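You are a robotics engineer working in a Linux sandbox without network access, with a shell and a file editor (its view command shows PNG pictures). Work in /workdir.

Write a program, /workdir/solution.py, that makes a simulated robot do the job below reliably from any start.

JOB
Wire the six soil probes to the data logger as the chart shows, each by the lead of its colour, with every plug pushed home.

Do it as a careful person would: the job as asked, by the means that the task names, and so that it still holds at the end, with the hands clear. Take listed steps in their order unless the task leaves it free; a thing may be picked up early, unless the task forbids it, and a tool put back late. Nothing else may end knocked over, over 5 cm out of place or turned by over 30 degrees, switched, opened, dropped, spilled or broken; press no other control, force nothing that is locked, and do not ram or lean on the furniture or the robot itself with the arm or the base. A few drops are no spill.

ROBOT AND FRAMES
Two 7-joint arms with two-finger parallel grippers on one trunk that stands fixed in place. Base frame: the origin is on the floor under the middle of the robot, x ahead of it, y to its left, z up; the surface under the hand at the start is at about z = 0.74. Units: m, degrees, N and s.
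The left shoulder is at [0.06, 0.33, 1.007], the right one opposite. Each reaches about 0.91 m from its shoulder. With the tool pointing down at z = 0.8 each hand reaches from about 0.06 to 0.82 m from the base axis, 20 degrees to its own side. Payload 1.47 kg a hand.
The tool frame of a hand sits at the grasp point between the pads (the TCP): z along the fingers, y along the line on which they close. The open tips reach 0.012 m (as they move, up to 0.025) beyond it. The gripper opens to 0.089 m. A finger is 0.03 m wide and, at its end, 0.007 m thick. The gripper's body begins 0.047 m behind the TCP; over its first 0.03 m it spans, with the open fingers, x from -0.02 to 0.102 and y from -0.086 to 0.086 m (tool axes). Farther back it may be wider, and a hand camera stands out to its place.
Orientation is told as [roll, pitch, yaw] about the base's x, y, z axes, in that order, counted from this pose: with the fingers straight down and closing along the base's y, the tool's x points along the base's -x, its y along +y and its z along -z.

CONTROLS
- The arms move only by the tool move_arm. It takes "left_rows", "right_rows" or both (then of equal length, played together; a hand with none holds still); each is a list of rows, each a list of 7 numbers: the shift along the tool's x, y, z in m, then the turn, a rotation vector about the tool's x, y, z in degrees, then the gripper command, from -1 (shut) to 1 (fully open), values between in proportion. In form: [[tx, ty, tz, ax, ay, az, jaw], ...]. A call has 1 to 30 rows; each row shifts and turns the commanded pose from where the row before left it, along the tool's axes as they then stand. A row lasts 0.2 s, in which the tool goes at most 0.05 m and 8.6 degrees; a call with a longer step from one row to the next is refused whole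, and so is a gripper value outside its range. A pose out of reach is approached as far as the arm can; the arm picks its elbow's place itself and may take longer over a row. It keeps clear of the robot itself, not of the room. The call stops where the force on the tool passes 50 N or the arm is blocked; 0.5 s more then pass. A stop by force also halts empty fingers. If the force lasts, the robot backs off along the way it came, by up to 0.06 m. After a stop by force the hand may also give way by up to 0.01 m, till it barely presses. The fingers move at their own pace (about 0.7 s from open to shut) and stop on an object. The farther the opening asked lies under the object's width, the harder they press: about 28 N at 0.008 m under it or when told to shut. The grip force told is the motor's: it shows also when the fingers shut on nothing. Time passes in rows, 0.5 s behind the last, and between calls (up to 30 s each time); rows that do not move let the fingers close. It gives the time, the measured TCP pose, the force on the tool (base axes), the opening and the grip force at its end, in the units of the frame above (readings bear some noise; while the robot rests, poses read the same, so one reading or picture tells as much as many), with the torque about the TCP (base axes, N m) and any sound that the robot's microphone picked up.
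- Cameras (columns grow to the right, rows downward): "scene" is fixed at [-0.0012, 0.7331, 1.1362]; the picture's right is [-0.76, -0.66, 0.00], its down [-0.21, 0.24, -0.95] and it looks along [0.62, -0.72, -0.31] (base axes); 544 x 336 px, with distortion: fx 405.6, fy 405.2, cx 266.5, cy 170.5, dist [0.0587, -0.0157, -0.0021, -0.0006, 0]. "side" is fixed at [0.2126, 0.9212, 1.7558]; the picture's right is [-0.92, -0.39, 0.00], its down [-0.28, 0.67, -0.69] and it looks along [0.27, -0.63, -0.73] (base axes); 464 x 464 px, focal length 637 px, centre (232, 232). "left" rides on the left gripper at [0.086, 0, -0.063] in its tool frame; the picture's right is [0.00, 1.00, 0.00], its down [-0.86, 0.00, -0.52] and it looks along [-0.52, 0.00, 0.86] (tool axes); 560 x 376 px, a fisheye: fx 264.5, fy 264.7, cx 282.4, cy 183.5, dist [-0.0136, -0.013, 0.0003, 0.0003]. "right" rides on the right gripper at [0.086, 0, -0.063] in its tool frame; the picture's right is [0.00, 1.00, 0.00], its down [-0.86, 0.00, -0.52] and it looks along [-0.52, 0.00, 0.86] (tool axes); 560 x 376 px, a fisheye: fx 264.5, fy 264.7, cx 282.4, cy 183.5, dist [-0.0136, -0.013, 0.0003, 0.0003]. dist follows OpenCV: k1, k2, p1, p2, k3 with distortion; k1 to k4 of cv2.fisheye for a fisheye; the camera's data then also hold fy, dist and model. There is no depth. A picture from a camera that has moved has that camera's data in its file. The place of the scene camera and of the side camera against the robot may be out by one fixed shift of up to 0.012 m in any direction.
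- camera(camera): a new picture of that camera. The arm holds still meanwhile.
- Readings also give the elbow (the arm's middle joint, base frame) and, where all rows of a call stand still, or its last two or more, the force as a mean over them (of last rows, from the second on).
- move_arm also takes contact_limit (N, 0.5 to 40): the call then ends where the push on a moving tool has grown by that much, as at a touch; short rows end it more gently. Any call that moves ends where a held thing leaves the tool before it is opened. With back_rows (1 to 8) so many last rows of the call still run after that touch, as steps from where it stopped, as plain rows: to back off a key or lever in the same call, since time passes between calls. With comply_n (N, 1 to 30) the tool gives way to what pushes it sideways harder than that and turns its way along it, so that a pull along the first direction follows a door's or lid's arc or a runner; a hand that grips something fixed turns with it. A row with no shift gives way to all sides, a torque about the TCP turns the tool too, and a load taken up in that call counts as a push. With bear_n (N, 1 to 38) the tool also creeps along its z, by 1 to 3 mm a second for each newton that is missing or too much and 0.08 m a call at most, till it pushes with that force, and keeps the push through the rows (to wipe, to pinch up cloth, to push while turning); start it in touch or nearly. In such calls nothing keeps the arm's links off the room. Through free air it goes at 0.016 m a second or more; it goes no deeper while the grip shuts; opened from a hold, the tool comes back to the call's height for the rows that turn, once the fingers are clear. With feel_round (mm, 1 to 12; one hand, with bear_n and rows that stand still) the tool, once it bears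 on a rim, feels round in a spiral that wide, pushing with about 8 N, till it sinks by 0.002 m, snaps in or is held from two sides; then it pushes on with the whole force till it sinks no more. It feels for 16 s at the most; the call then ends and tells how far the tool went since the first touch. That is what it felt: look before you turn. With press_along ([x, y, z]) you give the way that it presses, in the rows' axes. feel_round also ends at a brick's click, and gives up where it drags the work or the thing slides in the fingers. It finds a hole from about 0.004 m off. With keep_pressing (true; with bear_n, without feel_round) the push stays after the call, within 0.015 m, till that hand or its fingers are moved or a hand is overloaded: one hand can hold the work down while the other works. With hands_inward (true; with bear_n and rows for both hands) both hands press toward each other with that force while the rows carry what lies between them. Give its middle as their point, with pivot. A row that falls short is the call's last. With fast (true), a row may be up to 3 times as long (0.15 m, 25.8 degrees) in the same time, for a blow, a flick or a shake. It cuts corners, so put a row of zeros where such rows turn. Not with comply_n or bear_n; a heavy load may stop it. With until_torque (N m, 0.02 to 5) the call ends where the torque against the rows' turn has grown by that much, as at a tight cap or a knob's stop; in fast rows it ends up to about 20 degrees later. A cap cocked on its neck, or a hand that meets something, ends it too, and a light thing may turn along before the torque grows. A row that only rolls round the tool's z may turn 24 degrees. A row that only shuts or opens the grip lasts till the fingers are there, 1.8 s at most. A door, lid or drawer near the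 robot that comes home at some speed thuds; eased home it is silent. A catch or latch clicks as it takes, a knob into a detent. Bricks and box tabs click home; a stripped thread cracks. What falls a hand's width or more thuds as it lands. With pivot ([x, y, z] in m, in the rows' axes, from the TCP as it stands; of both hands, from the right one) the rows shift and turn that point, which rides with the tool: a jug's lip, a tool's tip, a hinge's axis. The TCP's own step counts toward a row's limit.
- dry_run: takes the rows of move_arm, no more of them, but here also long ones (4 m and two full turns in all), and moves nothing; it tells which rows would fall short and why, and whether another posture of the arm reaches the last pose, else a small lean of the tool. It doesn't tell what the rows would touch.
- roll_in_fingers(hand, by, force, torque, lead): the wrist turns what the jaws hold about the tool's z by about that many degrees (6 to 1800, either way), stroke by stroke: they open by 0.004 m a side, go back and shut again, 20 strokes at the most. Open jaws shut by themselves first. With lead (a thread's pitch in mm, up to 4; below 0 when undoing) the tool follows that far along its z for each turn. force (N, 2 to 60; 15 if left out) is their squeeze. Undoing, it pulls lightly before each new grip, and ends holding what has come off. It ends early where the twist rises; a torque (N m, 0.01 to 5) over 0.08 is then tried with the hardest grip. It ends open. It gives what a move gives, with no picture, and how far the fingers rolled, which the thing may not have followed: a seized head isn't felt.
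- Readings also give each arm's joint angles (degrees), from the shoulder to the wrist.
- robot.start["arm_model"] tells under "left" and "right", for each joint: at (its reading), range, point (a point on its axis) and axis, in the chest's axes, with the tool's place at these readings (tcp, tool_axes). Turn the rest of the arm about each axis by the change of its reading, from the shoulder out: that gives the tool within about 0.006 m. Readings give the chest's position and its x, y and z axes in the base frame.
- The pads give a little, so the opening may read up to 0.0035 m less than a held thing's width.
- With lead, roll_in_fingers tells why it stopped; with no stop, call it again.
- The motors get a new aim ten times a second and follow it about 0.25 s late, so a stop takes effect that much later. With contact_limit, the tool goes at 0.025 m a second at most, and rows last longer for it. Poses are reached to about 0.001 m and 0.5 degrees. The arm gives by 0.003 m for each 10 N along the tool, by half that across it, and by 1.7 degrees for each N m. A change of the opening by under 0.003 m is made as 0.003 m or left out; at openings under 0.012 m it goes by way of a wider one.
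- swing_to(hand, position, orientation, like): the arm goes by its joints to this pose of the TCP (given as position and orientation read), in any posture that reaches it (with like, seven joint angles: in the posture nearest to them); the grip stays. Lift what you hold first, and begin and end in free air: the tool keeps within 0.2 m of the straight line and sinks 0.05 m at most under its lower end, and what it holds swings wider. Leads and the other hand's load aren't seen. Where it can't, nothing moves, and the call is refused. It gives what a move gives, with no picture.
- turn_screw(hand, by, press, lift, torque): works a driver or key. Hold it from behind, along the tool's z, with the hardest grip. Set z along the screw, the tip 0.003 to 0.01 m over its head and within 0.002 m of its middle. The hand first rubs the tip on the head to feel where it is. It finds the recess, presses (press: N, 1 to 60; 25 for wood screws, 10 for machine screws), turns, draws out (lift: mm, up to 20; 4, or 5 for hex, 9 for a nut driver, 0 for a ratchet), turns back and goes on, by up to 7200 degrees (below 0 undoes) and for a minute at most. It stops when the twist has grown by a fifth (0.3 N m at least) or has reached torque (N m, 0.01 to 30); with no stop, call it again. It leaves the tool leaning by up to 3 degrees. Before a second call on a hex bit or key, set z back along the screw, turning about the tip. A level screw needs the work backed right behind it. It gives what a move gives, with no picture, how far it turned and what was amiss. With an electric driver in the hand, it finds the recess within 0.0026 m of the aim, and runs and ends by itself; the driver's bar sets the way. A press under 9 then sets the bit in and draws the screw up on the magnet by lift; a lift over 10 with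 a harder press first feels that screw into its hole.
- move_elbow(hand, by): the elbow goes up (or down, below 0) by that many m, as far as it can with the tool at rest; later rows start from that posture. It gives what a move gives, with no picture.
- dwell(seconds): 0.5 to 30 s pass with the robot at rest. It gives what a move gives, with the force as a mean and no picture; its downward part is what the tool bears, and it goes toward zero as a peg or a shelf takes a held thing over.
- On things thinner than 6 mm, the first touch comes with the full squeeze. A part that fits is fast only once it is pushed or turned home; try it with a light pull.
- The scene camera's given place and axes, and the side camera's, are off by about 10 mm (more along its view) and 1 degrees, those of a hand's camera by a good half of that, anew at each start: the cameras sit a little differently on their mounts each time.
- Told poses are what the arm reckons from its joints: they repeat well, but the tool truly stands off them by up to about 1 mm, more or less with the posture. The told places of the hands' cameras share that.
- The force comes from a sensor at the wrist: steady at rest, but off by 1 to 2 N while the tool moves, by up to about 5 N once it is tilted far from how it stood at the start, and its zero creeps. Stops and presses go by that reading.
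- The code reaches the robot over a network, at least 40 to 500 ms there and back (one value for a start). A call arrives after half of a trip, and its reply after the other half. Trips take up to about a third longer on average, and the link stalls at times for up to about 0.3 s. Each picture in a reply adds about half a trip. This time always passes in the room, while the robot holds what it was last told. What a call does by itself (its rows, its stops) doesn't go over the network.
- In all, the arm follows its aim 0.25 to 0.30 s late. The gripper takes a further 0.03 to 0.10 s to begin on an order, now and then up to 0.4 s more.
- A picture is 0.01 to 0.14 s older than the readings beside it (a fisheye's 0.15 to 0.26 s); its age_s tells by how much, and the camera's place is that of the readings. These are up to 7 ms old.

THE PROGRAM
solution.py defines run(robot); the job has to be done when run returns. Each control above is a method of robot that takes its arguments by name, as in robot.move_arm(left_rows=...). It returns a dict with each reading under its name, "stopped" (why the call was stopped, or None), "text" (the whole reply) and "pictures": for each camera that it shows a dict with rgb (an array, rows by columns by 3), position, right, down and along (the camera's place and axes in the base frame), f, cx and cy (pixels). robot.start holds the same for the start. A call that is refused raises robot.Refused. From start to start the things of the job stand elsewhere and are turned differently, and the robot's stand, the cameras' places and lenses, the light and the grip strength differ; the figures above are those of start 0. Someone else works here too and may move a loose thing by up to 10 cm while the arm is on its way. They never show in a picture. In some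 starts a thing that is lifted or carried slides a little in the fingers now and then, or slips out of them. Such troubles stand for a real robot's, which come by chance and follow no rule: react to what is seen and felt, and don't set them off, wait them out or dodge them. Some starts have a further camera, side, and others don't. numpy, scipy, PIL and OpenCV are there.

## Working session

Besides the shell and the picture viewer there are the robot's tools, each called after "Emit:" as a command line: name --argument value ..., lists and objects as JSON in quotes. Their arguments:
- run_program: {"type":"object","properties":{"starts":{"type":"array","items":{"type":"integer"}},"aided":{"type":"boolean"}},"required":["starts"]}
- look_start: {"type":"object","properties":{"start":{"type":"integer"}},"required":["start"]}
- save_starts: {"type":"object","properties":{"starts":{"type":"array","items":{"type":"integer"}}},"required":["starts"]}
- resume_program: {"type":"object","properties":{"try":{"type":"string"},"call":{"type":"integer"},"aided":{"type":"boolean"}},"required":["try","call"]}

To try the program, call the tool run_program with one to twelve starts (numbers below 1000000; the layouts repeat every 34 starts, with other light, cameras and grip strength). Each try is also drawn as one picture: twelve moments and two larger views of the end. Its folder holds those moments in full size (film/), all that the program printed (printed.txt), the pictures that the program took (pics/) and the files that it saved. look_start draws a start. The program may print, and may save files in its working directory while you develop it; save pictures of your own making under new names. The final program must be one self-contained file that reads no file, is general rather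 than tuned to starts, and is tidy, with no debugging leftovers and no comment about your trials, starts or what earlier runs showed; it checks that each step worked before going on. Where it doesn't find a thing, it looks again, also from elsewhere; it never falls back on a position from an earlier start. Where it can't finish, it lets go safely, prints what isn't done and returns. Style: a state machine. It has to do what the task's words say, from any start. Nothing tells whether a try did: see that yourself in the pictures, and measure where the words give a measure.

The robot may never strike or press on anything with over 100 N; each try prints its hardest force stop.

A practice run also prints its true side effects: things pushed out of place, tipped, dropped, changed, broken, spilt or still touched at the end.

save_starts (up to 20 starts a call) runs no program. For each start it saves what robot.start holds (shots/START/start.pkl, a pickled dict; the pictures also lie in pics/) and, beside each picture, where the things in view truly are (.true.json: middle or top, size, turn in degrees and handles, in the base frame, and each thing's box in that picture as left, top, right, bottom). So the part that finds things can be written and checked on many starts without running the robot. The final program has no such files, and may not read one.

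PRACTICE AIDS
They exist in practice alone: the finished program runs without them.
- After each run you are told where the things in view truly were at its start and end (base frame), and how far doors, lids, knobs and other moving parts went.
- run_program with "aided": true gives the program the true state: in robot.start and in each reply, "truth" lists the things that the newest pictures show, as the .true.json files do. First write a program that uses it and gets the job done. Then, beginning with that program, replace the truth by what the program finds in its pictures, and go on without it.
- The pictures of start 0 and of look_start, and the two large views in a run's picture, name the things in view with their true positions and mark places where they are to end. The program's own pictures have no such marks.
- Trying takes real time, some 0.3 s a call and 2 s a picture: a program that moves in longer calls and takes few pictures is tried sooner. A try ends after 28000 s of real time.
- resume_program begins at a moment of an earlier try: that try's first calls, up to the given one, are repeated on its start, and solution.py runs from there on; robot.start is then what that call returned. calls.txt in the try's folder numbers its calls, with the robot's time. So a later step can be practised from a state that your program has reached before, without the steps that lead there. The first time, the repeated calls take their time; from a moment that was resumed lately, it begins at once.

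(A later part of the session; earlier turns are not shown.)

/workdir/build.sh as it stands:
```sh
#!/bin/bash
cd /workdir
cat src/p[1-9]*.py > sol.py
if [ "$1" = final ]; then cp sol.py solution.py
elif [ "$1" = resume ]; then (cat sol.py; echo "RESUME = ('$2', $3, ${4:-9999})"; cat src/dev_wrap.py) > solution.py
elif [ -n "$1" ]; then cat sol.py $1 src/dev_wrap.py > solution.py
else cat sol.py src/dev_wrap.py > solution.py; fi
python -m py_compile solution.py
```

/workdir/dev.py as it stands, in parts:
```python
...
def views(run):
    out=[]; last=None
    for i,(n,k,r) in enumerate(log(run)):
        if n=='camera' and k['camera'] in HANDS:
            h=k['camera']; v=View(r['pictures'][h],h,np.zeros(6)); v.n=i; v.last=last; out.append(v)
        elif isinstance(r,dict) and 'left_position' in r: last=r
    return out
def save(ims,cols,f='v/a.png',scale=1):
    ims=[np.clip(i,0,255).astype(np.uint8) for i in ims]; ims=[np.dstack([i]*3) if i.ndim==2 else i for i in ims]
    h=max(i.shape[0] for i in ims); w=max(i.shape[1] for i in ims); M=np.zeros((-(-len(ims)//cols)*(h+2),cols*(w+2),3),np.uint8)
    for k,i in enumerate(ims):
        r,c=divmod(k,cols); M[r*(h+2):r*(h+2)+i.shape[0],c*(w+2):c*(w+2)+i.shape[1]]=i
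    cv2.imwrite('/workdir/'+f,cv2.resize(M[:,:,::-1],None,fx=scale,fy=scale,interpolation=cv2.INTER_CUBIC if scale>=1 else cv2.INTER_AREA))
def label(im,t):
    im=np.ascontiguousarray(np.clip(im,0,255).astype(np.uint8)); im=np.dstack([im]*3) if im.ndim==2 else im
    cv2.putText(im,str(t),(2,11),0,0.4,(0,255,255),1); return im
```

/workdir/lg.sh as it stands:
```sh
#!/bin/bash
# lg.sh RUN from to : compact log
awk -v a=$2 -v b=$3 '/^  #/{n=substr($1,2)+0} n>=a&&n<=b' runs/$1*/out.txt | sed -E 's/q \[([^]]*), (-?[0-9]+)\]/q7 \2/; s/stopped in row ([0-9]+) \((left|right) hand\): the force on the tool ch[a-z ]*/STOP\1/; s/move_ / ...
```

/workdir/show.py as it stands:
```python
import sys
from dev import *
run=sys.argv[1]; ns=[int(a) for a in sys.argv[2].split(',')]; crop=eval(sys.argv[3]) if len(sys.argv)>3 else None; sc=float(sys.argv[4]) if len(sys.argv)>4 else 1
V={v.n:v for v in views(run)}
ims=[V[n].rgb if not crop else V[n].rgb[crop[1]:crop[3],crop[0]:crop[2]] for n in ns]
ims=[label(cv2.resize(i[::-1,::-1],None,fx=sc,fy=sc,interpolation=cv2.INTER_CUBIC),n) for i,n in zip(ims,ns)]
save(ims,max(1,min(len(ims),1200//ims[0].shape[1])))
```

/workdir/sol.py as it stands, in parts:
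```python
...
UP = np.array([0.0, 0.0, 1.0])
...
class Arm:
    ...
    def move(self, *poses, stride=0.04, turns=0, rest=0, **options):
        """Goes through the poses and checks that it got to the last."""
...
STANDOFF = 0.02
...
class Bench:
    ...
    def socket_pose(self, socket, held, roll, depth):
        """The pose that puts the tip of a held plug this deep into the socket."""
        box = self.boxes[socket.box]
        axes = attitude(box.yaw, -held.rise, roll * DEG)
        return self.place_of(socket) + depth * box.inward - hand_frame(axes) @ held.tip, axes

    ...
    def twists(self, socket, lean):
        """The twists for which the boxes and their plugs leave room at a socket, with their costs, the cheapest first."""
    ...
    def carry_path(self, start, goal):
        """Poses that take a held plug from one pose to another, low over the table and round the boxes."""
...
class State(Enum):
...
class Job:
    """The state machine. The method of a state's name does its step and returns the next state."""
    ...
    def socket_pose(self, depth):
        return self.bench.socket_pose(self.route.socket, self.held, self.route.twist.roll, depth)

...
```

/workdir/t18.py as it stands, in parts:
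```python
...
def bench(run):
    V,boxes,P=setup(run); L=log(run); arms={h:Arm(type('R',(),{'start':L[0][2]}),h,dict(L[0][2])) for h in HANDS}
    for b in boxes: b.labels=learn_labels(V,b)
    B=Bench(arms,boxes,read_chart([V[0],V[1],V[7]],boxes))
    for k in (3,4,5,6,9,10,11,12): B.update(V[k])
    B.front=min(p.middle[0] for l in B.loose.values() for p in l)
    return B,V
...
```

Emit:
run_program --starts '[25,29,36]'

```text
start 25: the program ran to its end; ended at 1572 s after 642 calls; force stops 0; side effects: none; picture: runs/062_start25/film.png
truly, at the start (base frame, m): probe lead middle [0.442, 0.325, 0.743]; probe plug middle [0.404, 0.168, 0.746], turned 170.0 degrees; probe plug middle [0.441, 0.166, 0.746], turned -179.0 degrees; probe lead middle [0.45, 0.186, 0.742]; probe plug middle [0.441, 0.026, 0.746], turned 106.0 degrees; probe plug middle [0.479, 0.028, 0.746], turned 39.0 degrees; probe lead middle [0.565, 0.286, 0.742]; probe plug middle [0.56, 0.127, 0.746], turned 170.0 degrees; probe plug middle [0.598, 0.127, 0.746], turned 10.0 degrees; probe lead middle [0.435, -0.29, 0.743]; probe plug middle [0.389, -0.132, 0.746], turned -171.0 degrees; probe plug middle [0.431, -0.133, 0.746], turned 7.0 degrees; probe lead middle [0.585, -0.154, 0.744]; probe plug middle [0.565, 0.003, 0.746], turned 4.0 degrees; probe plug middle [0.603, 0.004, 0.746], turned 178.0 degrees; probe lead middle [0.543, -0.245, 0.742]
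truly, at the end (base frame, m): probe lead middle [0.487, 0.187, 0.758]; probe plug middle [0.583, 0.335, 0.785], turned 109.0 degrees; probe plug middle [0.641, 0.075, 0.785], turned -105.0 degrees; probe lead middle [0.506, 0.158, 0.762]; probe plug middle [0.593, 0.266, 0.785], turned -82.0 degrees; probe plug middle [0.642, 0.12, 0.785], turned -92.0 degrees; probe lead middle [0.485, 0.078, 0.756]; probe plug middle [0.601, 0.196, 0.785], turned 100.0 degrees; probe plug middle [0.636, -0.015, 0.785], turned 89.0 degrees; probe lead middle [0.407, 0.037, 0.692]; probe plug middle [0.334, 0.04, 0.458], turned -93.0 degrees; probe plug middle [0.639, 0.03, 0.785], turned -93.0 degrees; probe lead middle [0.555, -0.252, 0.764]; probe plug middle [0.633, -0.105, 0.785], turned -91.0 degrees; probe plug middle [0.613, -0.261, 0.785], turned 77.0 degrees; probe lead middle [0.552, -0.239, 0.756]
GRIP: the fingers don't get the yellow plug alone
GRIP: the fingers don't get the yellow plug alone
GRIP: the fingers don't get the yellow plug alone
GRIP: the fingers don't get the yellow plug alone
GRIP: the fingers don't get the yellow plug alone
GRIP: the fingers don't get the yellow plug alone
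GRIP: the fingers don't get the yellow plug alone
GRIP: the fingers don't get the yellow plug alone
 1 not done 643 calls 1257 s

start 29: the program ran to its end; ended at 973 s after 412 calls; force stops 1, the hardest at 50 N; side effects: none; picture: runs/062_start29/film.png
truly, at the start (base frame, m): probe lead middle [0.387, 0.315, 0.744]; probe plug middle [0.321, 0.168, 0.746], turned 4.0 degrees; probe plug middle [0.361, 0.156, 0.746], turned 19.0 degrees; probe lead middle [0.466, 0.474, 0.743]; probe plug middle [0.433, 0.317, 0.747], turned -45.0 degrees; probe plug middle [0.471, 0.314, 0.746], turned 132.0 degrees; probe lead middle [0.38, 0.313, 0.744]; probe plug middle [0.433, 0.164, 0.746], turned -158.0 degrees; probe plug middle [0.469, 0.177, 0.746], turned -158.0 degrees; probe lead middle [0.377, -0.094, 0.743]; probe plug middle [0.337, 0.068, 0.746], turned -172.0 degrees; probe plug middle [0.375, 0.06, 0.746], turned 6.0 degrees; probe lead middle [0.446, -0.118, 0.742]; probe plug middle [0.419, 0.041, 0.746], turned 127.0 degrees; probe plug middle [0.456, 0.043, 0.746], turned 25.0 degrees; probe lead middle [0.52, -0.099, 0.742]
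truly, at the end (base frame, m): probe lead middle [0.468, 0.337, 0.76]; probe plug middle [0.61, 0.453, 0.785], turned 101.0 degrees; probe plug middle [0.578, 0.208, 0.785], turned 97.0 degrees; probe lead middle [0.464, 0.332, 0.758]; probe plug middle [0.617, 0.383, 0.785], turned -86.0 degrees; probe plug middle [0.582, 0.253, 0.785], turned 92.0 degrees; probe lead middle [0.455, 0.253, 0.758]; probe plug middle [0.574, 0.118, 0.785], turned -99.0 degrees; probe plug middle [0.624, 0.314, 0.785], turned 103.0 degrees; probe lead middle [0.423, 0.065, 0.759]; probe plug middle [0.572, 0.163, 0.785], turned -85.0 degrees; probe plug middle [0.575, -0.04, 0.785], turned 79.0 degrees; probe lead middle [0.411, -0.033, 0.757]; probe plug middle [0.569, 0.028, 0.785], turned -91.0 degrees; probe plug middle [0.562, -0.109, 0.785], turned 69.0 degrees; probe lead middle [0.512, -0.082, 0.759]
GRIP: the fingers don't get the purple plug alone
LOOK: the left arm was stopped in a swing
 1 not done 413 calls 821 s

start 36: the program ran to its end; ended at 956 s after 384 calls; force stops 0; side effects: none; picture: runs/062_start36/film.png
truly, at the start (base frame, m): probe lead middle [0.486, 0.359, 0.744]; probe plug middle [0.382, 0.238, 0.746], turned 153.0 degrees; probe plug middle [0.417, 0.213, 0.747], turned 171.0 degrees; probe lead middle [0.459, 0.228, 0.742]; probe plug middle [0.431, 0.065, 0.746], turned 30.0 degrees; probe plug middle [0.469, 0.072, 0.746], turned 18.0 degrees; probe lead middle [0.551, 0.283, 0.745]; probe plug middle [0.547, 0.123, 0.746], turned -1.0 degrees; probe plug middle [0.58, 0.128, 0.746], turned 7.0 degrees; probe lead middle [0.357, -0.219, 0.742]; probe plug middle [0.375, -0.059, 0.746], turned -13.0 degrees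; probe plug middle [0.412, -0.068, 0.746], turned -13.0 degrees; probe lead middle [0.481, -0.295, 0.742]; probe plug middle [0.482, -0.134, 0.746], turned 3.0 degrees; probe plug middle [0.52, -0.139, 0.746], turned 150.0 degrees; probe lead middle [0.554, -0.21, 0.742]
truly, at the end (base frame, m): probe lead middle [0.485, 0.266, 0.764]; probe plug middle [0.617, 0.394, 0.785], turned -90.0 degrees; probe plug middle [0.609, 0.124, 0.785], turned 84.0 degrees; probe lead middle [0.481, 0.258, 0.757]; probe plug middle [0.618, 0.324, 0.785], turned -82.0 degrees; probe plug middle [0.612, 0.168, 0.785], turned -113.0 degrees; probe lead middle [0.506, 0.215, 0.768]; probe plug middle [0.62, 0.255, 0.785], turned 90.0 degrees; probe plug middle [0.602, 0.034, 0.785], turned 86.0 degrees; probe lead middle [0.393, 0.032, 0.679]; probe plug middle [0.338, 0.017, 0.437], turned -77.0 degrees; probe plug middle [0.605, 0.078, 0.785], turned -94.0 degrees; probe lead middle [0.485, -0.158, 0.757]; probe plug middle [0.647, -0.214, 0.785], turned 102.0 degrees; probe plug middle [0.597, -0.056, 0.785], turned -68.0 degrees; probe lead middle [0.521, -0.163, 0.767]
CARRY: the right arm was stopped on its way
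 1 not done 385 calls 740 s
```

```bash
cd /workdir; for r in runs/062_*; do python3 sl.py $(basename $r) | cut -c1-220; done
```

```text
boxes [(0.604, 0.268, 7.6), (0.648, 0.007, -1.8), (0.625, -0.263, -11.2)]
39 green 0.559,0.129,-90 c0.06 >0.2 l-60 (7,7,9,0) r-7/12 d4.6(3.6|1) 8.8 SNAP 12.5
63 purple 0.563,-0.089,75 c0.04 >2.2 r-60 (7,0,9,0) d4.2(4.4|1) 7.9 9.0 SNAP 12.1 BOX2 +1 +1 +0.3
89 purple 0.578,-0.106,82 c0.02 >1.4 l10 (7,0,9,0) d5.5(2.8|3) d2.0(1.1|3) d1.2(0.1|1) d0.5(0.2|-0) d4.6(6.0|2) 10.5 SNAP 14.8
123 white 0.553,-0.022,72 c0.04 >1.5 l10 (7,0,9,0) r-14/12 d5.6(4.3|1) 10.9 11.8 SNAP 16.0
146 white 0.606,-0.015,73 c0.19 >2.1 l10 (0,-20,9,0) relay
161 white 0.557,-0.007,77 c0.03 >2.1 r-60 (7,0,9,0) d4.2(4.5|1) 10.0 SNAP 14.2
183 green 0.599,0.130,-89 c0.19 >1.3 r-60 (0,12,9,0) relay
197 green 0.559,0.092,-88 c0.05 >1.3 r-25 (3,0,9,0) r-7/12 d4.5(3.0|1) SNAP 12.9
219 blue 0.431,-0.135,95 c0.03 >1.2 l10 (3,7,9,0) d5.1(2.1|2) d3.8(2.4|4) d2.1(-0.0|1) d2.0(-0.4|1) d4.3(2.6|3) d0.7(0.1|-0) d0.9(0.4|-0) !251 FEEL: the blue plug doesn't find its socket
260 blue 0.558,0.073,4 c0.07 >1.2 r-25 (7,-7,9,0) r-7/12 !268 GRIP: the blue plug is not held well enough to be pushed
279 blue 0.534,0.114,18 c0.07 >1.2 l10 (3,0,9,0) d4.8(2.8|6) d2.0(2.5|2) d1.0(0.1|0) d1.4(-0.7|2) d0.2(-0.1|0) d0.2(-0.2|0) d0.4(-0.5|0) !311 FEEL: the blue plug doesn't find its socket
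322 blue 0.560,-0.055,-13 c0.05 >1.2 r-25 (7,0,9,0) r-7/12 d5.1(1.8|2) d3.3(3.3|1) 9.3 SNAP 14.1
351 red 0.403,0.168,-96 c0.03 >0.0 l-60 (7,0,9,0) d5.8(2.9|2) 9.2 12.0 SNAP 14.4
373 red 0.442,0.170,-93 c0.17 >1.1 l-60 (0,0,9,0) relay
389 red 0.392,0.139,-109 c0.04 >1.1 r-25 (12,0,9,0) d3.8(2.7|1) 9.3 10.8 11.9 13.1 13.5 14.3 16.4 MOVED1@-0.4 SNAP 15.2 BOX1 +2 +1 -0.4
424 yellow 0.478,0.032,-87 c0.22 >0.1 l-60 (0,0,32,0) relay !432 GRIP: the fingers don't get the yellow plug alone
437 yellow 0.441,0.027,-85 c0.24 >0.1 l-60 (0,0,-32,0) relay !443 GRIP: the fingers don't get the yellow plug alone
449 yellow 0.441,0.027,-85 c0.44 >1.0 l-60 (0,0,-32,0) relay !455 GRIP: the fingers don't get the yellow plug alone
459 yellow 0.441,0.027,-85 c0.57 >1.0 l-60 (0,0,9,0) relay !465 GRIP: the fingers don't get the yellow plug alone
469 yellow 0.441,0.027,-85 c0.63 >1.0 l-60 (0,0,-32,0) relay !475 GRIP: the fingers don't get the yellow plug alone
479 yellow 0.441,0.027,-84 c0.68 >1.0 l-60 (0,0,32,0) relay !486 GRIP: the fingers don't get the yellow plug alone
490 yellow 0.441,0.028,-83 c0.87 >1.0 l-60 (0,0,-5,-4) relay !496 GRIP: the fingers don't get the yellow plug alone
500 yellow 0.441,0.028,-84 c0.87 >1.0 l-60 (0,0,-32,0) relay !506 GRIP: the fingers don't get the yellow plug alone
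510 yellow 0.467,0.022,-90 c0.41 >1.0 l-60 (0,7,-32,2) relay
525 yellow 0.496,0.063,130 c0.07 >1.0 l10 (7,0,9,0) r26/12 d6.4(4.1|4) 9.7 9.9 10.4 10.7 11.1 11.4 11.8 12.1 MOVED0@-5.5 9.3 10.9 SNAP 13.8
565 yellow 0.407,-0.011,-134 c0.03 >0.1 l-60 (7,0,9,0) d4.0(3.8|1) 12.4 SNAP 14.5 SEARCH SEARCH SEARCH SEARCH SEARCH SEARCH SEARCH FINISH !642 Not done: the blue plug is not home in its planter.
boxes [(0.612, 0.432, 0.1), (0.578, 0.154, -1.4), (0.574, -0.111, -9.9)]
40 purple 0.547,0.057,87 c0.25 >2.2 r-60 RAKE
52 purple 0.524,0.058,86 c0.19 >1.4 l10 (0,-16,9,0) relay
66 purple 0.464,0.118,89 c0.15 >1.4 l10 (3,0,9,-4) d6.0(3.6|1) 9.7 SNAP 13.9 BOX1 +2 +1 -0.1
88 purple 0.493,0.085,106 c0.06 >2.2 r-60 (7,0,9,0) r7/12 !94 GRIP: the fingers don't get the purple plug alone
98 purple 0.493,0.086,106 c0.23 >2.2 r-60 (0,0,-32,0) relay
112 purple 0.394,0.121,122 c0.05 >2.2 r-60 (7,0,9,0) r7/12 d6.2(2.0|-2) 10.7 11.7 SNAP 14.8
136 yellow 0.474,0.316,-95 c0.01 >1.0 l-60 (3,0,9,0) d1.5(2.6|0) 8.5 11.0 11.9 SNAP 15.8 BOX1 -2 +0 -0.1
159 green 0.471,0.179,-67 c0.02 >0.2 l-60 (7,0,9,0) r-7/12 d4.6(4.9|2) 8.9 11.5 SNAP 13.4
182 green 0.435,0.165,-61 c0.03 >1.3 l-60 (7,0,9,0) d4.2(3.6|1) 10.2 SNAP 14.2
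204 white 0.456,0.041,92 c0.01 >2.1 l10 (7,0,9,0) d6.0(3.7|1) 9.7 10.7 SNAP 14.9
230 yellow 0.476,0.316,-50 c0.18 >0.1 l-60 (0,0,-5,0) relay
244 yellow 0.463,0.261,-54 c0.01 >0.1 l-60 (7,0,9,0) d2.4(4.6|2) 8.5 SNAP 12.7
265 red 0.358,0.162,-87 c0.04 >1.1 l-60 (3,0,9,0) d5.7(2.8|1) 9.3 SNAP 12.9
293 white 0.420,0.012,90 c0.03 >1.5 l10 (3,7,9,0) d-0.2(-0.2|0) d5.2(3.4|1) 8.2 9.3 SNAP 13.3
319 red 0.323,0.163,-106 c0.04 >0.0 l-60 (7,0,9,0) d2.9(3.7|1) 8.3 SNAP 12.1 !339 LOOK: the left arm was stopped in a swing
344 blue 0.375,0.089,122 c0.02 >2.0 l10 (7,0,9,0) r7/12 d-1.4(1.8|1) d0.5(2.8|-1) 4.3 4.9 6.9 7.7 SNAP 11.9
371 blue 0.339,0.129,134 c0.03 >1.2 l10 (3,0,9,0) r7/12 d5.3(1.6|-3) d-1.1(0.2|0) d-1.2(0.3|0) d3.5(4.1|2) 12.0 18.2 MOVED10@-4.0 BOX1 +11 -15 -1.7 INSPECT FINISH !412 Not done: the blue plug is not home in its logger.
boxes [(0.632, 0.324, 0.9), (0.617, 0.054, -3.9), (0.66, -0.215, -0.6)]
39 green 0.547,0.125,-90 c0.05 >0.2 l-60 (12,0,9,0) d5.3(2.1|-3) 9.2 SNAP 13.1
65 green 0.565,0.128,-77 c0.05 >1.3 r-25 (3,7,9,0) r-7/12 d4.2(4.1|1) SNAP 13.5
86 purple 0.529,-0.053,86 c0.02 >2.2 r-60 (7,0,9,0) d4.4(3.5|-1) 8.6 10.0 SNAP 13.2
112 purple 0.566,-0.083,82 c0.19 >1.4 l10 (0,-20,9,0) relay
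126 purple 0.504,-0.078,80 c0.01 >1.4 l10 (3,0,9,0) d3.6(3.0|1) 9.1 SNAP 13.7
147 white 0.522,-0.141,82 c0.01 >1.5 l10 (3,0,9,0) d3.7(3.3|1) 8.5 9.5 SNAP 13.6
174 white 0.479,-0.113,52 c0.04 >2.1 r-60 (7,0,9,0) !184 CARRY: the right arm was stopped on its way
190 white 0.577,-0.172,3 c0.03 >2.1 r-60 (7,0,9,0) d5.5(4.2|3) 11.5 SNAP 15.2
213 yellow 0.469,0.070,-98 c0.05 >1.0 l-60 (12,0,9,0) d3.6(3.4|2) 8.0 9.2 9.7 10.3 11.0 11.1 13.2 SNAP 15.1
240 yellow 0.432,0.067,-91 c0.01 >0.1 l-60 (7,0,9,0) d5.1(2.0|-3) SNAP 12.5
260 red 0.383,0.240,-115 c0.01 >0.0 l-60 (7,0,9,0) d4.7(3.8|1) 8.1 SNAP 12.6
282 red 0.429,0.223,-113 c0.03 >1.1 l-60 (7,0,9,0) d5.5(2.3|-4) 8.3 9.1 9.7 SNAP 13.8
306 blue 0.413,-0.070,77 c0.02 >1.2 l10 (3,0,9,0) d4.2(2.8|1) SNAP 12.5 SEARCH SEARCH SEARCH SEARCH SEARCH SEARCH SEARCH FINISH !384 Not done: the blue plug is not home in its planter.
```

```bash
cd /workdir
./lg.sh 062_start29 335 345 260; ./lg.sh 062_start36 180 187 230; ./lg.sh 062_start25 228 240 200
```

```text
  #335 l 1 [0.5846 0.5012 0.8063] [0.1 -6.3 0.4] q7 120 F [0.5 0.2 -0.2] gap 0.022 t 797.8 
  #336 l 5 [0.5621 0.4995 0.8507] [0.3 -6.8 -0.1] q7 119 F [0.4 0.1 -0.5] gap 0.022 t 799.5 
  #337 camera left
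 == PLAN [0.6124 0.4318 0.7836 -0.1] [0.5796 0.1556 0.7844 -1.5] [0.5752 -0.1105 0.7848 -10.1] (cpu 77)
 == LOOK blue [0.3786 0.0884 0.7459] yaw 120 sc 0.76 c 0.02 > 2.0 left sw 10 grip (7 0 9 0) roll 7/12 (cpu 79)
  #338 l 2 [0.5628 0.4992 0.9299] [0.4 -6.9 -0.2] q7 123 F [0.4 -0.1 -0.3] gap 0.022 t 802.3 
  #339 swing l 0 [0.6346 0.3949 0.8877] [-8.2 -15.5 -25.0] q7 107 F [0.5 0.0 -0.1] gap 0.0223 t 804.1 >> stops so far: 1 the hardest at 50 N | stopped (left hand): the force on the tool passed its limit 
LOOK: the left arm was stopped in a swing
 == RECOVER  (cpu 79)
  #340 l 2 [0.6342 0.3954 0.9301] [-8.3 -15.6 -24.9] q7 110 F [0.7 0.2 -0.3] gap 0.0216 t 805.3 >> stops so far: 1 the hardest at 50 N
  #341 camera left
 == PLAN [0.6124 0.4318 0.7836 -0.1] [0.5796 0.1556 0.7844 -1.5] [0.5752 -0.1105 0.7848 -10.1] (cpu 80)
 == LOOK blue [0.3786 0.0884 0.7459] yaw 120 sc 0.75 c 0.02 > 2.0 left sw 10 grip (7 0 9 0) roll 7/12 (cpu 80)
  #342 swing l 0 [0.4797 0.0799 0.9797] [-0.2 0.0 130.0] q7 -19 F [0.7 0.4 -0.4] gap 0.0216 t 810.6 >> stops so far: 1 the hardest at 50 N
  #343 l 6 [0.3846 0.0791 0.93] [0.1 -6.9 119.9] q7 -20 F [0.4 -0.1 -0.2] gap 0.0216 t 812.6 >> stops so far: 1 the hardest at 50 N
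  #344 camera left
 == GRIP blue [0.375  0.0891 0.7459] yaw 122 sc 1.04 c 0.02 > 2.0 left sw 10 grip (7 0 9 0) roll 7/12 (cpu 81)
  #345 l 2 [0.3871 0.0695 0.8641] [0.2 -7.1 121.5] q7 -17 F [0.3 -0.1 -0.1] gap 0.0216 t 814.9 >> stops so far: 1 the hardest at 50 N
  #180 r 12 [0.4717 -0.1222 0.7671] [0.0 -7.1 52.0] q7 103 F [-0.3 -0.7 0.2] gap 0.0219 t 452.8 >> STOP10
  #181 r 1 [0.4714 -0.122 0.7682] [0.0 -7.1 52.1] q7 103 F [-0.5 -1.0 -0.2] gap 0.0219 t 453.8 
  #182 r 1 [0.4725 -0.1226 0.7706] [-0.1 -7.2 52.0] q7 103 F [-0.7 -1.3 5.3] gap 0.0129 t 455.2 
  #183 r 1 [0.4503 -0.1494 0.7707] [-0.1 -7.2 52.1] q7 100 F [0.6 0.9 2.5] gap 0.0129 t 457.5 
 == CARRY  (cpu 56)
  #184 r 19 [0.5722 -0.2021 0.8277] [0.3 -6.8 5.1] q7 146 F [-0.9 1.6 -0.6] gap 0.0129 t 466.6 >> STOP15
CARRY: the right arm was stopped on its way
 == RECOVER  (cpu 56)
 == PUT_DOWN  (cpu 56)
  #185 r 10 [0.5643 -0.1761 0.7803] [-0.3 -6.8 5.1] q7 148 F [-0.4 -1.0 -0.3] gap 0.0129 t 471.3 
  #186 r 14 [0.5644 -0.1752 0.7712] [-0.3 -6.8 5.1] q7 148 F [0.0 -0.5 0.0] gap 0.0129 t 474.4 >> STOP12
  #187 r 1 [0.5644 -0.1752 0.7711] [-0.3 -6.8 5.1] q7 148 F [-0.4 -0.6 -0.4] gap 0.0225 t 475.7 
 == LOOK white [ 0.5754 -0.1735  0.7463] yaw 5 sc 1.00 c 0.03 > 2.1 right sw -60 grip (7 0 9 0) roll 0/12 (cpu 56)
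  #228 l 25 [0.5916 0.0314 0.8628] [0.2 -2.9 -1.4] q7 -132 F [-0.4 -0.3 -1.0] gap 0.0127 t 557.7 
 == AIM  (cpu 53)
  #229 camera left
 == FEEL  (cpu 53)
  #230 l 5 [0.6061 0.0311 0.8076] [0.2 -2.9 -1.4] q7 -131 F [-0.8 -0.4 -0.8] gap 0.0127 t 562.1 
  #231 l 15 [0.6163 0.0301 0.8071] [0.2 -2.8 -1.9] q7 -132 F [-2.4 -0.3 -1.6] gap 0.0127 t 566.3 >> STOP15
  #232 l 4 [0.6159 0.0299 0.8072] [0.3 -2.7 -1.7] q7 -132 F [-2.7 1.8 -1.7] gap 0.0127 t 567.9 
  depth 0.005146262265400408 2.0903244760748243 2.1434728591420464 1.9635488540195332
  #233 l 1 [0.6065 0.0283 0.8087] [0.1 -3.0 -1.9] q7 -131 F [-1.0 -0.3 -0.7] gap 0.0127 t 568.8 
  #234 l 16 [0.6151 0.0301 0.8074] [-0.2 -2.4 -1.6] q7 -132 F [-4.7 -0.6 -3.6] gap 0.0127 t 572.7 
  #235 l 4 [0.616 0.0297 0.8074] [0.0 -2.5 -1.3] q7 -132 F [-4.5 1.8 -3.3] gap 0.0127 t 574.3 
  depth 0.0037860937649992726 2.4048238201057623 2.090812943917011 3.762778392830102
  #236 l 1 [0.6083 0.0284 0.8098] [-0.3 -3.2 -1.4] q7 -131 F [-0.3 -0.4 -1.3] gap 0.0127 t 575.2 
  #237 l 19 [0.6133 0.0303 0.8066] [0.2 -2.7 -1.9] q7 -132 F [-0.9 -0.2 -0.9] gap 0.0127 t 579.1 >> STOP16
  #238 l 4 [0.6117 0.0277 0.806] [0.1 -2.6 -1.9] q7 -132 F [-1.5 -0.4 -0.9] gap 0.0127 t 580.6 
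  depth 0.002101690053097024 -0.21746769827618617 -0.020478855920847184 0.69970037620411
  #239 l 1 [0.6073 0.0281 0.8063] [0.2 -2.7 -1.9] q7 -132 F [-0.5 0.0 -0.7] gap 0.0127 t 581.6 
  #240 l 15 [0.6132 0.0291 0.8069] [0.3 -2.5 -1.7] q7 -132 F [-0.7 -0.3 -0.8] gap 0.0127 t 584.8 >> STOP12
```

```bash
cd /workdir && ./lg.sh 062_start25 424 447 150 | grep -v "== " ; python3 show.py 062_start25 424,427,437,440,459,462 "(130,100,430,376)" 1.35
```

```text
  #424 camera left
  #425 l 2 [0.4768 0.0642 0.8637] [0.1 0.1 -86.7] q7 89 F [-0.9 -0.2 -0.6] gap 0.0216 t 1022.6 
  #426 l 4 [0.4756 0.0638 0.8034] [0.1 0.1 -86.8] q7 86 F [-1.6 -0.2 -0.6] gap 0.0216 t 1026.2 
  #427 camera left
  #428 l 1 [0.4765 0.0627 0.7813] [0.2 0.1 -86.8] q7 85 F [-1.2 -0.7 -0.9] gap 0.0216 t 1028.2 
  #429 l 6 [0.4764 0.063 0.7707] [0.2 0.0 -86.7] q7 85 F [-0.3 -1.1 1.2] gap 0.0216 t 1030.2 
  #430 l 12 [0.4775 0.0629 0.7691] [0.1 0.0 -86.7] q7 85 F [-0.8 -0.4 1.5] gap 0.0216 t 1032.1 >> STOP6
  #431 l 1 [0.4765 0.0623 0.7696] [0.2 0.0 -86.7] q7 85 F [0.1 -0.6 0.7] gap 0.0216 t 1033.1 
  #432 l 1 [0.4764 0.0633 0.7699] [-0.3 -0.2 -86.7] q7 85 F [-0.9 -0.1 0.4] gap 0.0 t 1034.4 
GRIP: the fingers don't get the yellow plug alone
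  #433 l 1 [0.4767 0.0632 0.7697] [-0.3 -0.3 -86.7] q7 85 F [-0.8 -0.4 1.2] gap 0.022 t 1035.6 
  #434 l 5 [0.4759 0.0625 0.9298] [0.0 -0.1 -86.6] q7 93 F [-1.2 -0.5 -0.7] gap 0.022 t 1037.3 
  #435 camera left
  #436 l 5 [0.4397 0.038 0.9292] [-0.1 -6.8 -86.6] q7 92 F [-1.1 -0.5 -0.7] gap 0.022 t 1040.6 
  #437 camera left
  #438 l 2 [0.4452 -0.0053 0.8631] [0.2 0.1 -84.2] q7 100 F [-1.3 -0.7 -0.4] gap 0.022 t 1043.4 
  #439 l 4 [0.4443 -0.0052 0.8034] [0.2 0.0 -84.2] q7 98 F [-1.4 -0.5 -0.9] gap 0.022 t 1046.9 
  #440 camera left
  #441 l 1 [0.4442 -0.0027 0.7819] [0.2 -4.3 -84.7] q7 92 F [-1.2 -0.8 -0.6] gap 0.022 t 1048.9 
  #442 l 6 [0.4446 -0.0032 0.7784] [0.3 -4.3 -84.7] q7 92 F [-1.1 -0.3 -0.6] gap 0.022 t 1050.6 >> STOP5
  #443 l 1 [0.4445 -0.0036 0.7797] [0.2 -4.3 -84.7] q7 92 F [-1.3 -0.6 -0.4] gap 0.022 t 1051.6 
GRIP: the fingers don't get the yellow plug alone
  #444 l 4 [0.4438 -0.0036 0.9298] [0.3 -4.3 -84.8] q7 100 F [-1.5 -0.5 -0.3] gap 0.022 t 1053.1 
  #445 camera left
  #446 l 5 [0.4766 0.0644 0.9296] [-0.3 -0.2 -86.6] q7 93 F [-1.9 -0.7 -0.6] gap 0.022 t 1069.2 
  #447 camera left
```

View /workdir/v/a.png

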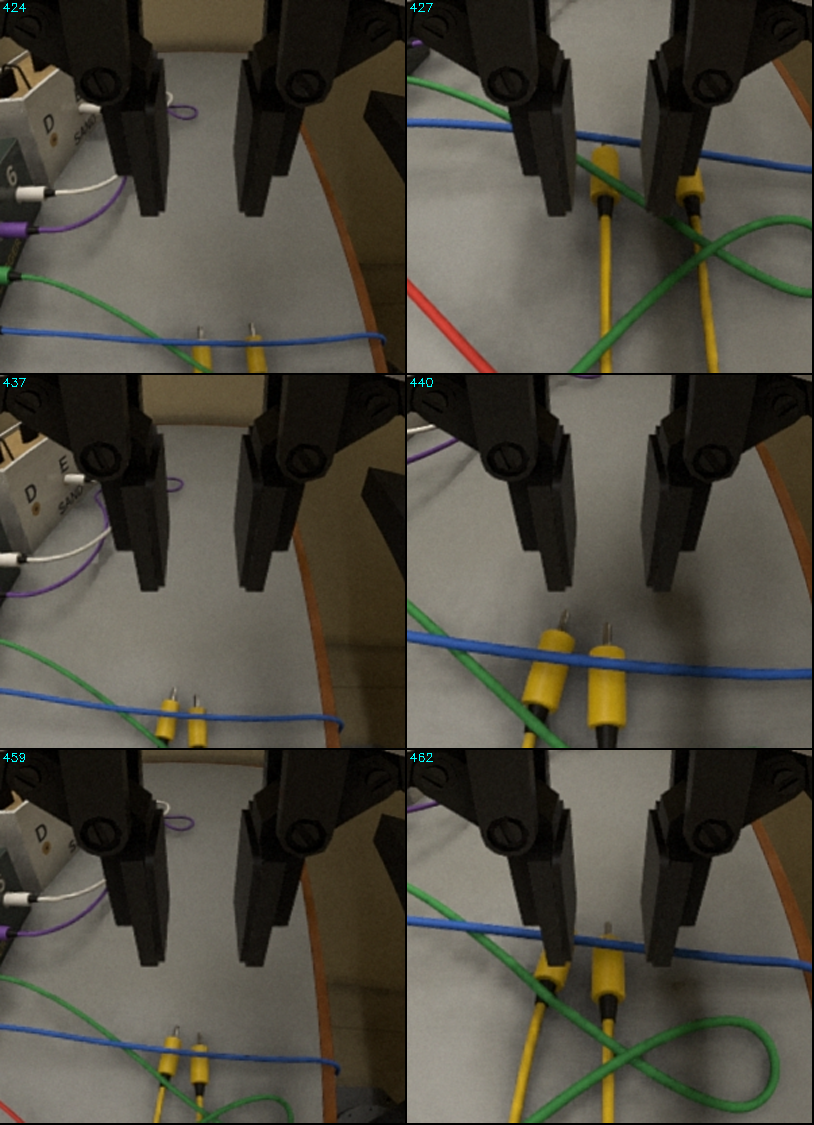

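```bash
cd /workdir && ./lg.sh 062_start36 300 330 130 | grep -v "push\|depth"; python3 - <<'E'
from dev import *
V={v.n:v for v in views('062_start36')}; V2={v.n:v for v in views('062_start25')}
a=[n for n in V if 300<=n<=335]; b=[n for n in V2 if 215<=n<=265]
print(a,b)
save([label(cv2.resize(V[n].rgb[::-1,::-1],None,fx=.7,fy=.7),n) for n in a[:6]]+[label(cv2.resize(V2[n].rgb[::-1,::-1],None,fx=.7,fy=.7),n) for n in b[:6]],3)
E
```

```text
  #300 l 1 [0.5956 0.1239 0.8058] [0.0 -8.0 -3.6] q7 158 F [-0.4 0.0 0.1] gap 0.0216 t 765.0 
  #301 l 5 [0.5728 0.1237 0.8502] [-0.1 -8.1 -4.0] q7 159 F [0.5 0.1 0.0] gap 0.0216 t 766.9 
  #302 camera left
 == PLAN [0.6322 0.3234 0.7843 0.8] [0.6179 0.0547 0.7848 -4.1] [0.6608 -0.2143 0.7848 -0.5] (cpu 71)
 == LOOK blue [ 0.4119 -0.067   0.7463] yaw 80 sc 0.89 c 0.03 > 1.2 left sw 10 grip (3 0 9 0) roll 0/12 (cpu 72)
  #303 l 2 [0.5725 0.1236 0.9303] [0.0 -8.2 -4.1] q7 162 F [0.0 0.2 0.2] gap 0.0216 t 770.0 
  #304 swing l 0 [0.4802 0.0802 0.9803] [0.1 0.0 100.3] q7 -49 F [0.7 -0.2 1.1] gap 0.0216 t 775.4 
  #305 l 8 [0.41 -0.0766 0.9299] [0.1 -2.8 80.0] q7 -47 F [0.1 0.5 0.3] gap 0.0216 t 777.9 
  #306 camera left
 == GRIP blue [ 0.4126 -0.07    0.7462] yaw 77 sc 0.92 c 0.02 > 1.2 left sw 10 grip (3 0 9 0) roll 0/12 (cpu 74)
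  #307 l 2 [0.4097 -0.0847 0.8649] [0.2 -2.9 76.7] q7 -48 F [0.6 0.5 1.1] gap 0.0216 t 780.9 
  #308 l 4 [0.41 -0.081 0.8047] [0.2 -2.9 76.7] q7 -48 F [0.3 0.4 0.4] gap 0.0216 t 784.5 
  #309 camera left
  #310 l 1 [0.4098 -0.0797 0.7829] [-0.3 -3.1 76.7] q7 -47 F [0.0 0.5 0.2] gap 0.0216 t 786.8 
  #311 l 6 [0.4096 -0.0798 0.7709] [-0.3 -3.1 76.7] q7 -46 F [-0.1 0.1 0.4] gap 0.0216 t 788.9 
  #312 l 12 [0.4106 -0.0792 0.7662] [-0.2 -3.0 76.7] q7 -46 F [-0.2 0.6 0.9] gap 0.0219 t 791.9 >> STOP11
  #313 l 1 [0.4107 -0.0792 0.7672] [-0.3 -3.0 76.7] q7 -46 F [0.0 0.4 0.2] gap 0.0216 t 792.9 
  #314 l 1 [0.4106 -0.0792 0.7671] [-0.3 -3.1 76.7] q7 -46 F [0.0 0.2 0.2] gap 0.0129 t 794.1 
 == CARRY  (cpu 74)
  #315 l 19 [0.5619 0.0805 0.8603] [-0.1 -3.0 -4.4] q7 -150 F [0.3 0.3 0.0] gap 0.0129 t 808.3 >> heard: thud
 == AIM  (cpu 74)
  #316 camera left
 == FEEL  (cpu 74)
  #317 l 5 [0.5773 0.0798 0.8053] [-0.1 -3.0 -4.4] q7 -150 F [-0.2 0.3 -0.4] gap 0.0129 t 813.0 
  #318 l 14 [0.5855 0.0795 0.8059] [0.4 -2.8 -3.9] q7 -149 F [-1.5 0.8 -0.5] gap 0.0129 t 816.5 >> STOP14
  #319 l 4 [0.585 0.0793 0.8059] [0.5 -2.9 -3.6] q7 -149 F [-0.8 3.1 0.2] gap 0.0129 t 818.2 
 == PUSH  (cpu 74)
  #320 l 8 [0.5939 0.0791 0.8057] [0.2 -2.5 -3.8] q7 -150 F [-7.8 4.3 3.2] gap 0.0129 t 820.8 >> heard: snap
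 == RELEASE  (cpu 74)
  #321 l 1 [0.5939 0.0792 0.8057] [0.2 -2.5 -3.8] q7 -150 F [-0.2 0.0 -0.2] gap 0.0216 t 822.4 
  #322 l 5 [0.571 0.0787 0.8503] [0.2 -2.5 -3.8] q7 -150 F [-0.3 0.1 0.3] gap 0.0216 t 824.3 
  #323 camera left
 == PLAN [0.6322 0.3234 0.7843 0.8] [0.6173 0.0550 0.7848 -4.0] [0.6608 -0.2143 0.7848 -0.5] (cpu 74)
 == LOOK blue [ 0.3755 -0.0612  0.7462] yaw 77 sc 0.94 c 0.06 > 2.0 right sw -60 grip (7 0 9 0) roll 7/12 (cpu 75)
  #324 l 2 [0.5709 0.0787 0.9298] [0.2 -2.5 -3.8] q7 -152 F [0.0 0.1 -0.1] gap 0.0216 t 826.7 
  #325 l 12 [0.3298 0.4661 0.9699] [-0.2 0.1 71.7] q7 -131 F [0.1 0.0 -0.2] gap 0.0216 t 830.0 
  #326 r 10 [0.3732 -0.0714 0.9307] [0.3 -7.2 76.7] q7 99 F [-0.5 -0.7 -0.2] gap 0.0216 t 832.8 
  #327 camera right
 == PLAN [0.6322 0.3234 0.7843 0.8] [0.6173 0.0550 0.7848 -4.0] [0.6608 -0.2143 0.7848 -0.5] (cpu 76)
 == SEARCH  (cpu 76)
  #328 swing r 0 [0.4803 -0.0797 0.9802] [-0.1 0.0 -31.7] q7 -129 F [-0.6 -0.1 0.3] gap 0.0216 t 840.1 
  #329 r 6 [0.4769 -0.0542 0.9198] [-0.1 -0.1 -11.5] q7 -150 F [-0.7 -0.2 0.5] gap 0.0216 t 842.2 
  #330 camera right
[302, 306, 309, 316, 323, 327, 330, 332, 334] [219, 222, 229, 260, 263]
```

View /workdir/v/a.png

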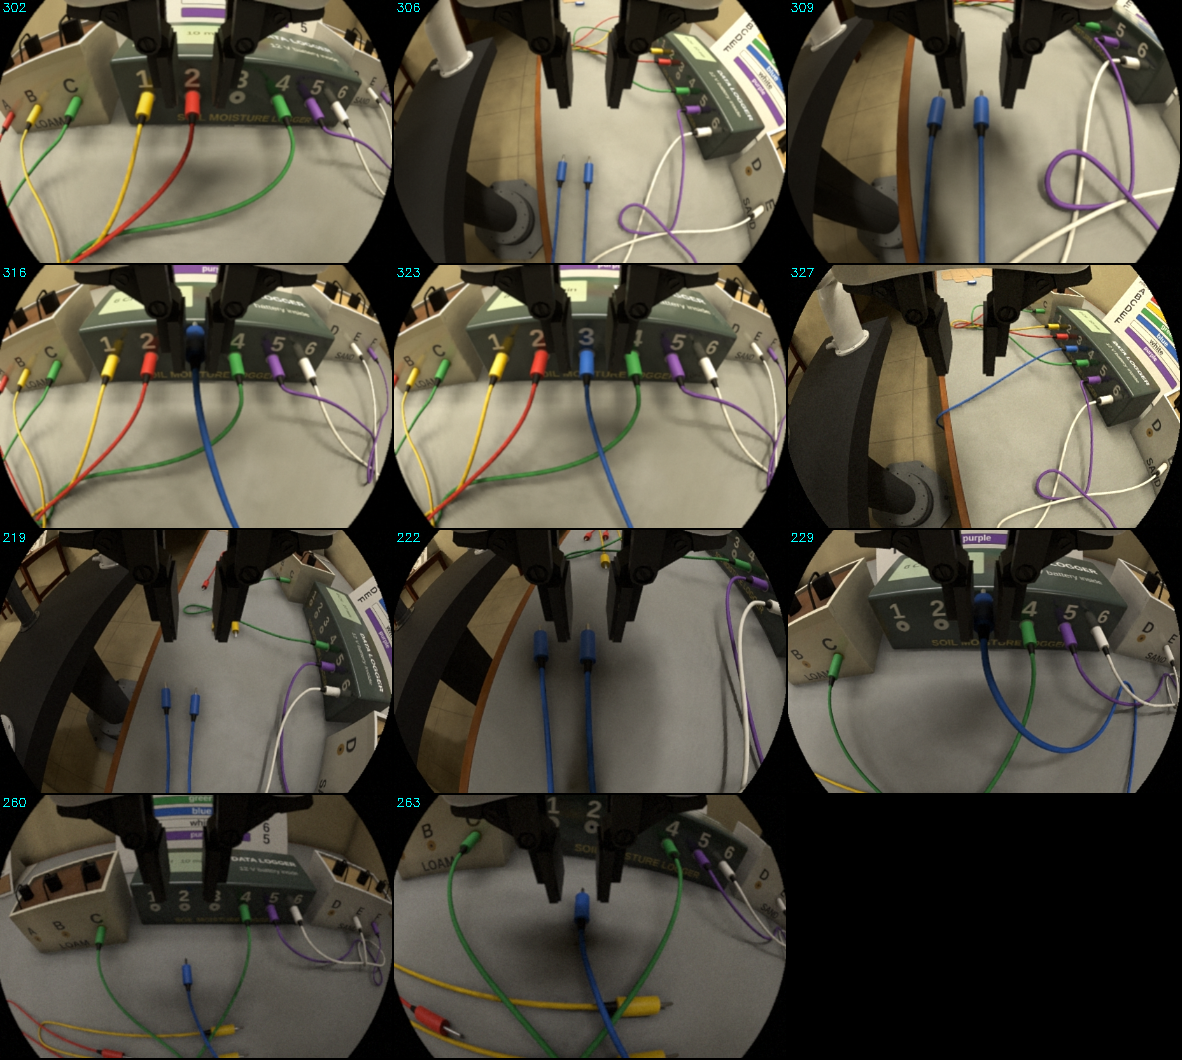

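```bash
cd /workdir && cat > x_fall.py <<'E'
RESUME = ('062_start36', 314, 1)
def _carry(self):
    place, axes = self.socket_pose(-STANDOFF)
    r = self.arm.robot
    r.camera(camera='side' if 'side' in r.start['pictures'] else 'scene')
    for pose in self.bench.carry_path(self.arm.pose, (place + 0.055 * UP, axes)):
        self.arm.move(pose, contact_limit=9)
        for c in ('side', 'scene'):
            try: r.camera(camera=c); break
            except Exception: pass
    return State.END
Job.carry = _carry
E
./build.sh x_fall.py
```

```text
(no output)
```

Emit:
resume_program --try "062_start36" --call 314

```text
start 36: the program ran to its end; ended at 819 s after 19 calls; force stops 0; side effects: blue lead b is still touched; picture: runs/063_start36/film.png
truly, at the start (base frame, m): probe lead middle [0.486, 0.359, 0.744]; probe plug middle [0.382, 0.238, 0.746], turned 153.0 degrees; probe plug middle [0.417, 0.213, 0.747], turned 171.0 degrees; probe lead middle [0.459, 0.228, 0.742]; probe plug middle [0.431, 0.065, 0.746], turned 30.0 degrees; probe plug middle [0.469, 0.072, 0.746], turned 18.0 degrees; probe lead middle [0.551, 0.283, 0.745]; probe plug middle [0.547, 0.123, 0.746], turned -1.0 degrees; probe plug middle [0.58, 0.128, 0.746], turned 7.0 degrees; probe lead middle [0.357, -0.219, 0.742]; probe plug middle [0.375, -0.059, 0.746], turned -13.0 degrees; probe plug middle [0.412, -0.068, 0.746], turned -13.0 degrees; probe lead middle [0.481, -0.295, 0.742]; probe plug middle [0.482, -0.134, 0.746], turned 3.0 degrees; probe plug middle [0.52, -0.139, 0.746], turned 150.0 degrees; probe lead middle [0.554, -0.21, 0.742]
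truly, at the end (base frame, m): probe lead middle [0.485, 0.265, 0.764]; probe plug middle [0.617, 0.394, 0.785], turned -89.0 degrees; probe plug middle [0.609, 0.124, 0.785], turned 82.0 degrees; probe lead middle [0.481, 0.258, 0.758]; probe plug middle [0.618, 0.324, 0.785], turned -83.0 degrees; probe plug middle [0.612, 0.168, 0.785], turned -114.0 degrees; probe lead middle [0.505, 0.215, 0.768]; probe plug middle [0.62, 0.255, 0.785], turned 90.0 degrees; probe plug middle [0.602, 0.034, 0.785], turned 86.0 degrees; probe lead middle [0.38, 0.018, 0.688]; probe plug middle [0.323, -0.024, 0.431], turned -65.0 degrees; probe plug middle [0.573, 0.081, 0.84], turned -92.0 degrees; probe lead middle [0.485, -0.158, 0.757]; probe plug middle [0.647, -0.214, 0.785], turned 102.0 degrees; probe plug middle [0.597, -0.056, 0.785], turned -68.0 degrees; probe lead middle [0.521, -0.163, 0.767]
 0 not done 334 calls 27 s
```

```bash
cd /workdir && ./lg.sh 063_start36 314 350 130 | grep -v camera; ls runs/063_start36/pics | tail -24 | grep png | tr '\n' ' '
```

```text
  #316 l 1 [0.4098 -0.0791 0.7943] [-0.3 -3.1 76.7] q7 -47 F [0.2 0.3 -0.3] gap 0.0129 t 796.6 
  #318 l 1 [0.4106 -0.0796 0.8293] [-0.3 -3.0 76.7] q7 -48 F [0.4 0.4 -0.1] gap 0.0129 t 799.4 
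  #320 l 2 [0.4359 -0.053 0.8295] [-0.3 -3.1 63.2] q7 -64 F [0.2 0.3 -0.1] gap 0.0129 t 802.1 
  #322 l 2 [0.4612 -0.0259 0.8298] [-0.3 -3.1 49.5] q7 -81 F [0.0 0.0 0.0] gap 0.0129 t 804.8 
  #324 l 2 [0.4865 0.0004 0.8296] [-0.2 -3.2 36.1] q7 -98 F [0.3 0.0 0.0] gap 0.0129 t 807.5 
  #326 l 2 [0.5113 0.0276 0.8289] [0.0 -3.0 22.8] q7 -114 F [-0.4 0.4 -0.1] gap 0.0129 t 810.1 
  #328 l 2 [0.532 0.0549 0.8296] [0.0 -3.0 9.4] q7 -131 F [0.0 0.2 -0.3] gap 0.0129 t 812.8 
  #330 l 2 [0.5321 0.0828 0.8296] [0.0 -3.1 -4.2] q7 -148 F [0.0 0.1 -0.2] gap 0.0129 t 815.2 
  #332 l 2 [0.5615 0.0814 0.861] [0.0 -3.1 -4.2] q7 -150 F [0.1 0.0 -0.2] gap 0.0129 t 818.2 >> heard: thud
363_scene.png 365_side.png 367_side.png 369_side.png 371_side.png 373_side.png 375_side.png 377_side.png 379_side.png 381_side.png 
```

```bash
cd /workdir && python3 - <<'E'
import cv2,glob,numpy as np
from dev import save,label
fs=sorted(glob.glob('runs/063_start36/pics/*_side.png'))[-9:]
ims=[label(cv2.resize(cv2.imread(f)[170:400,130:400,::-1],None,fx=1.4,fy=1.4,interpolation=cv2.INTER_CUBIC),f[-12:-9]) for f in fs]
save(ims,3)
E
```

```text
(no output)
```

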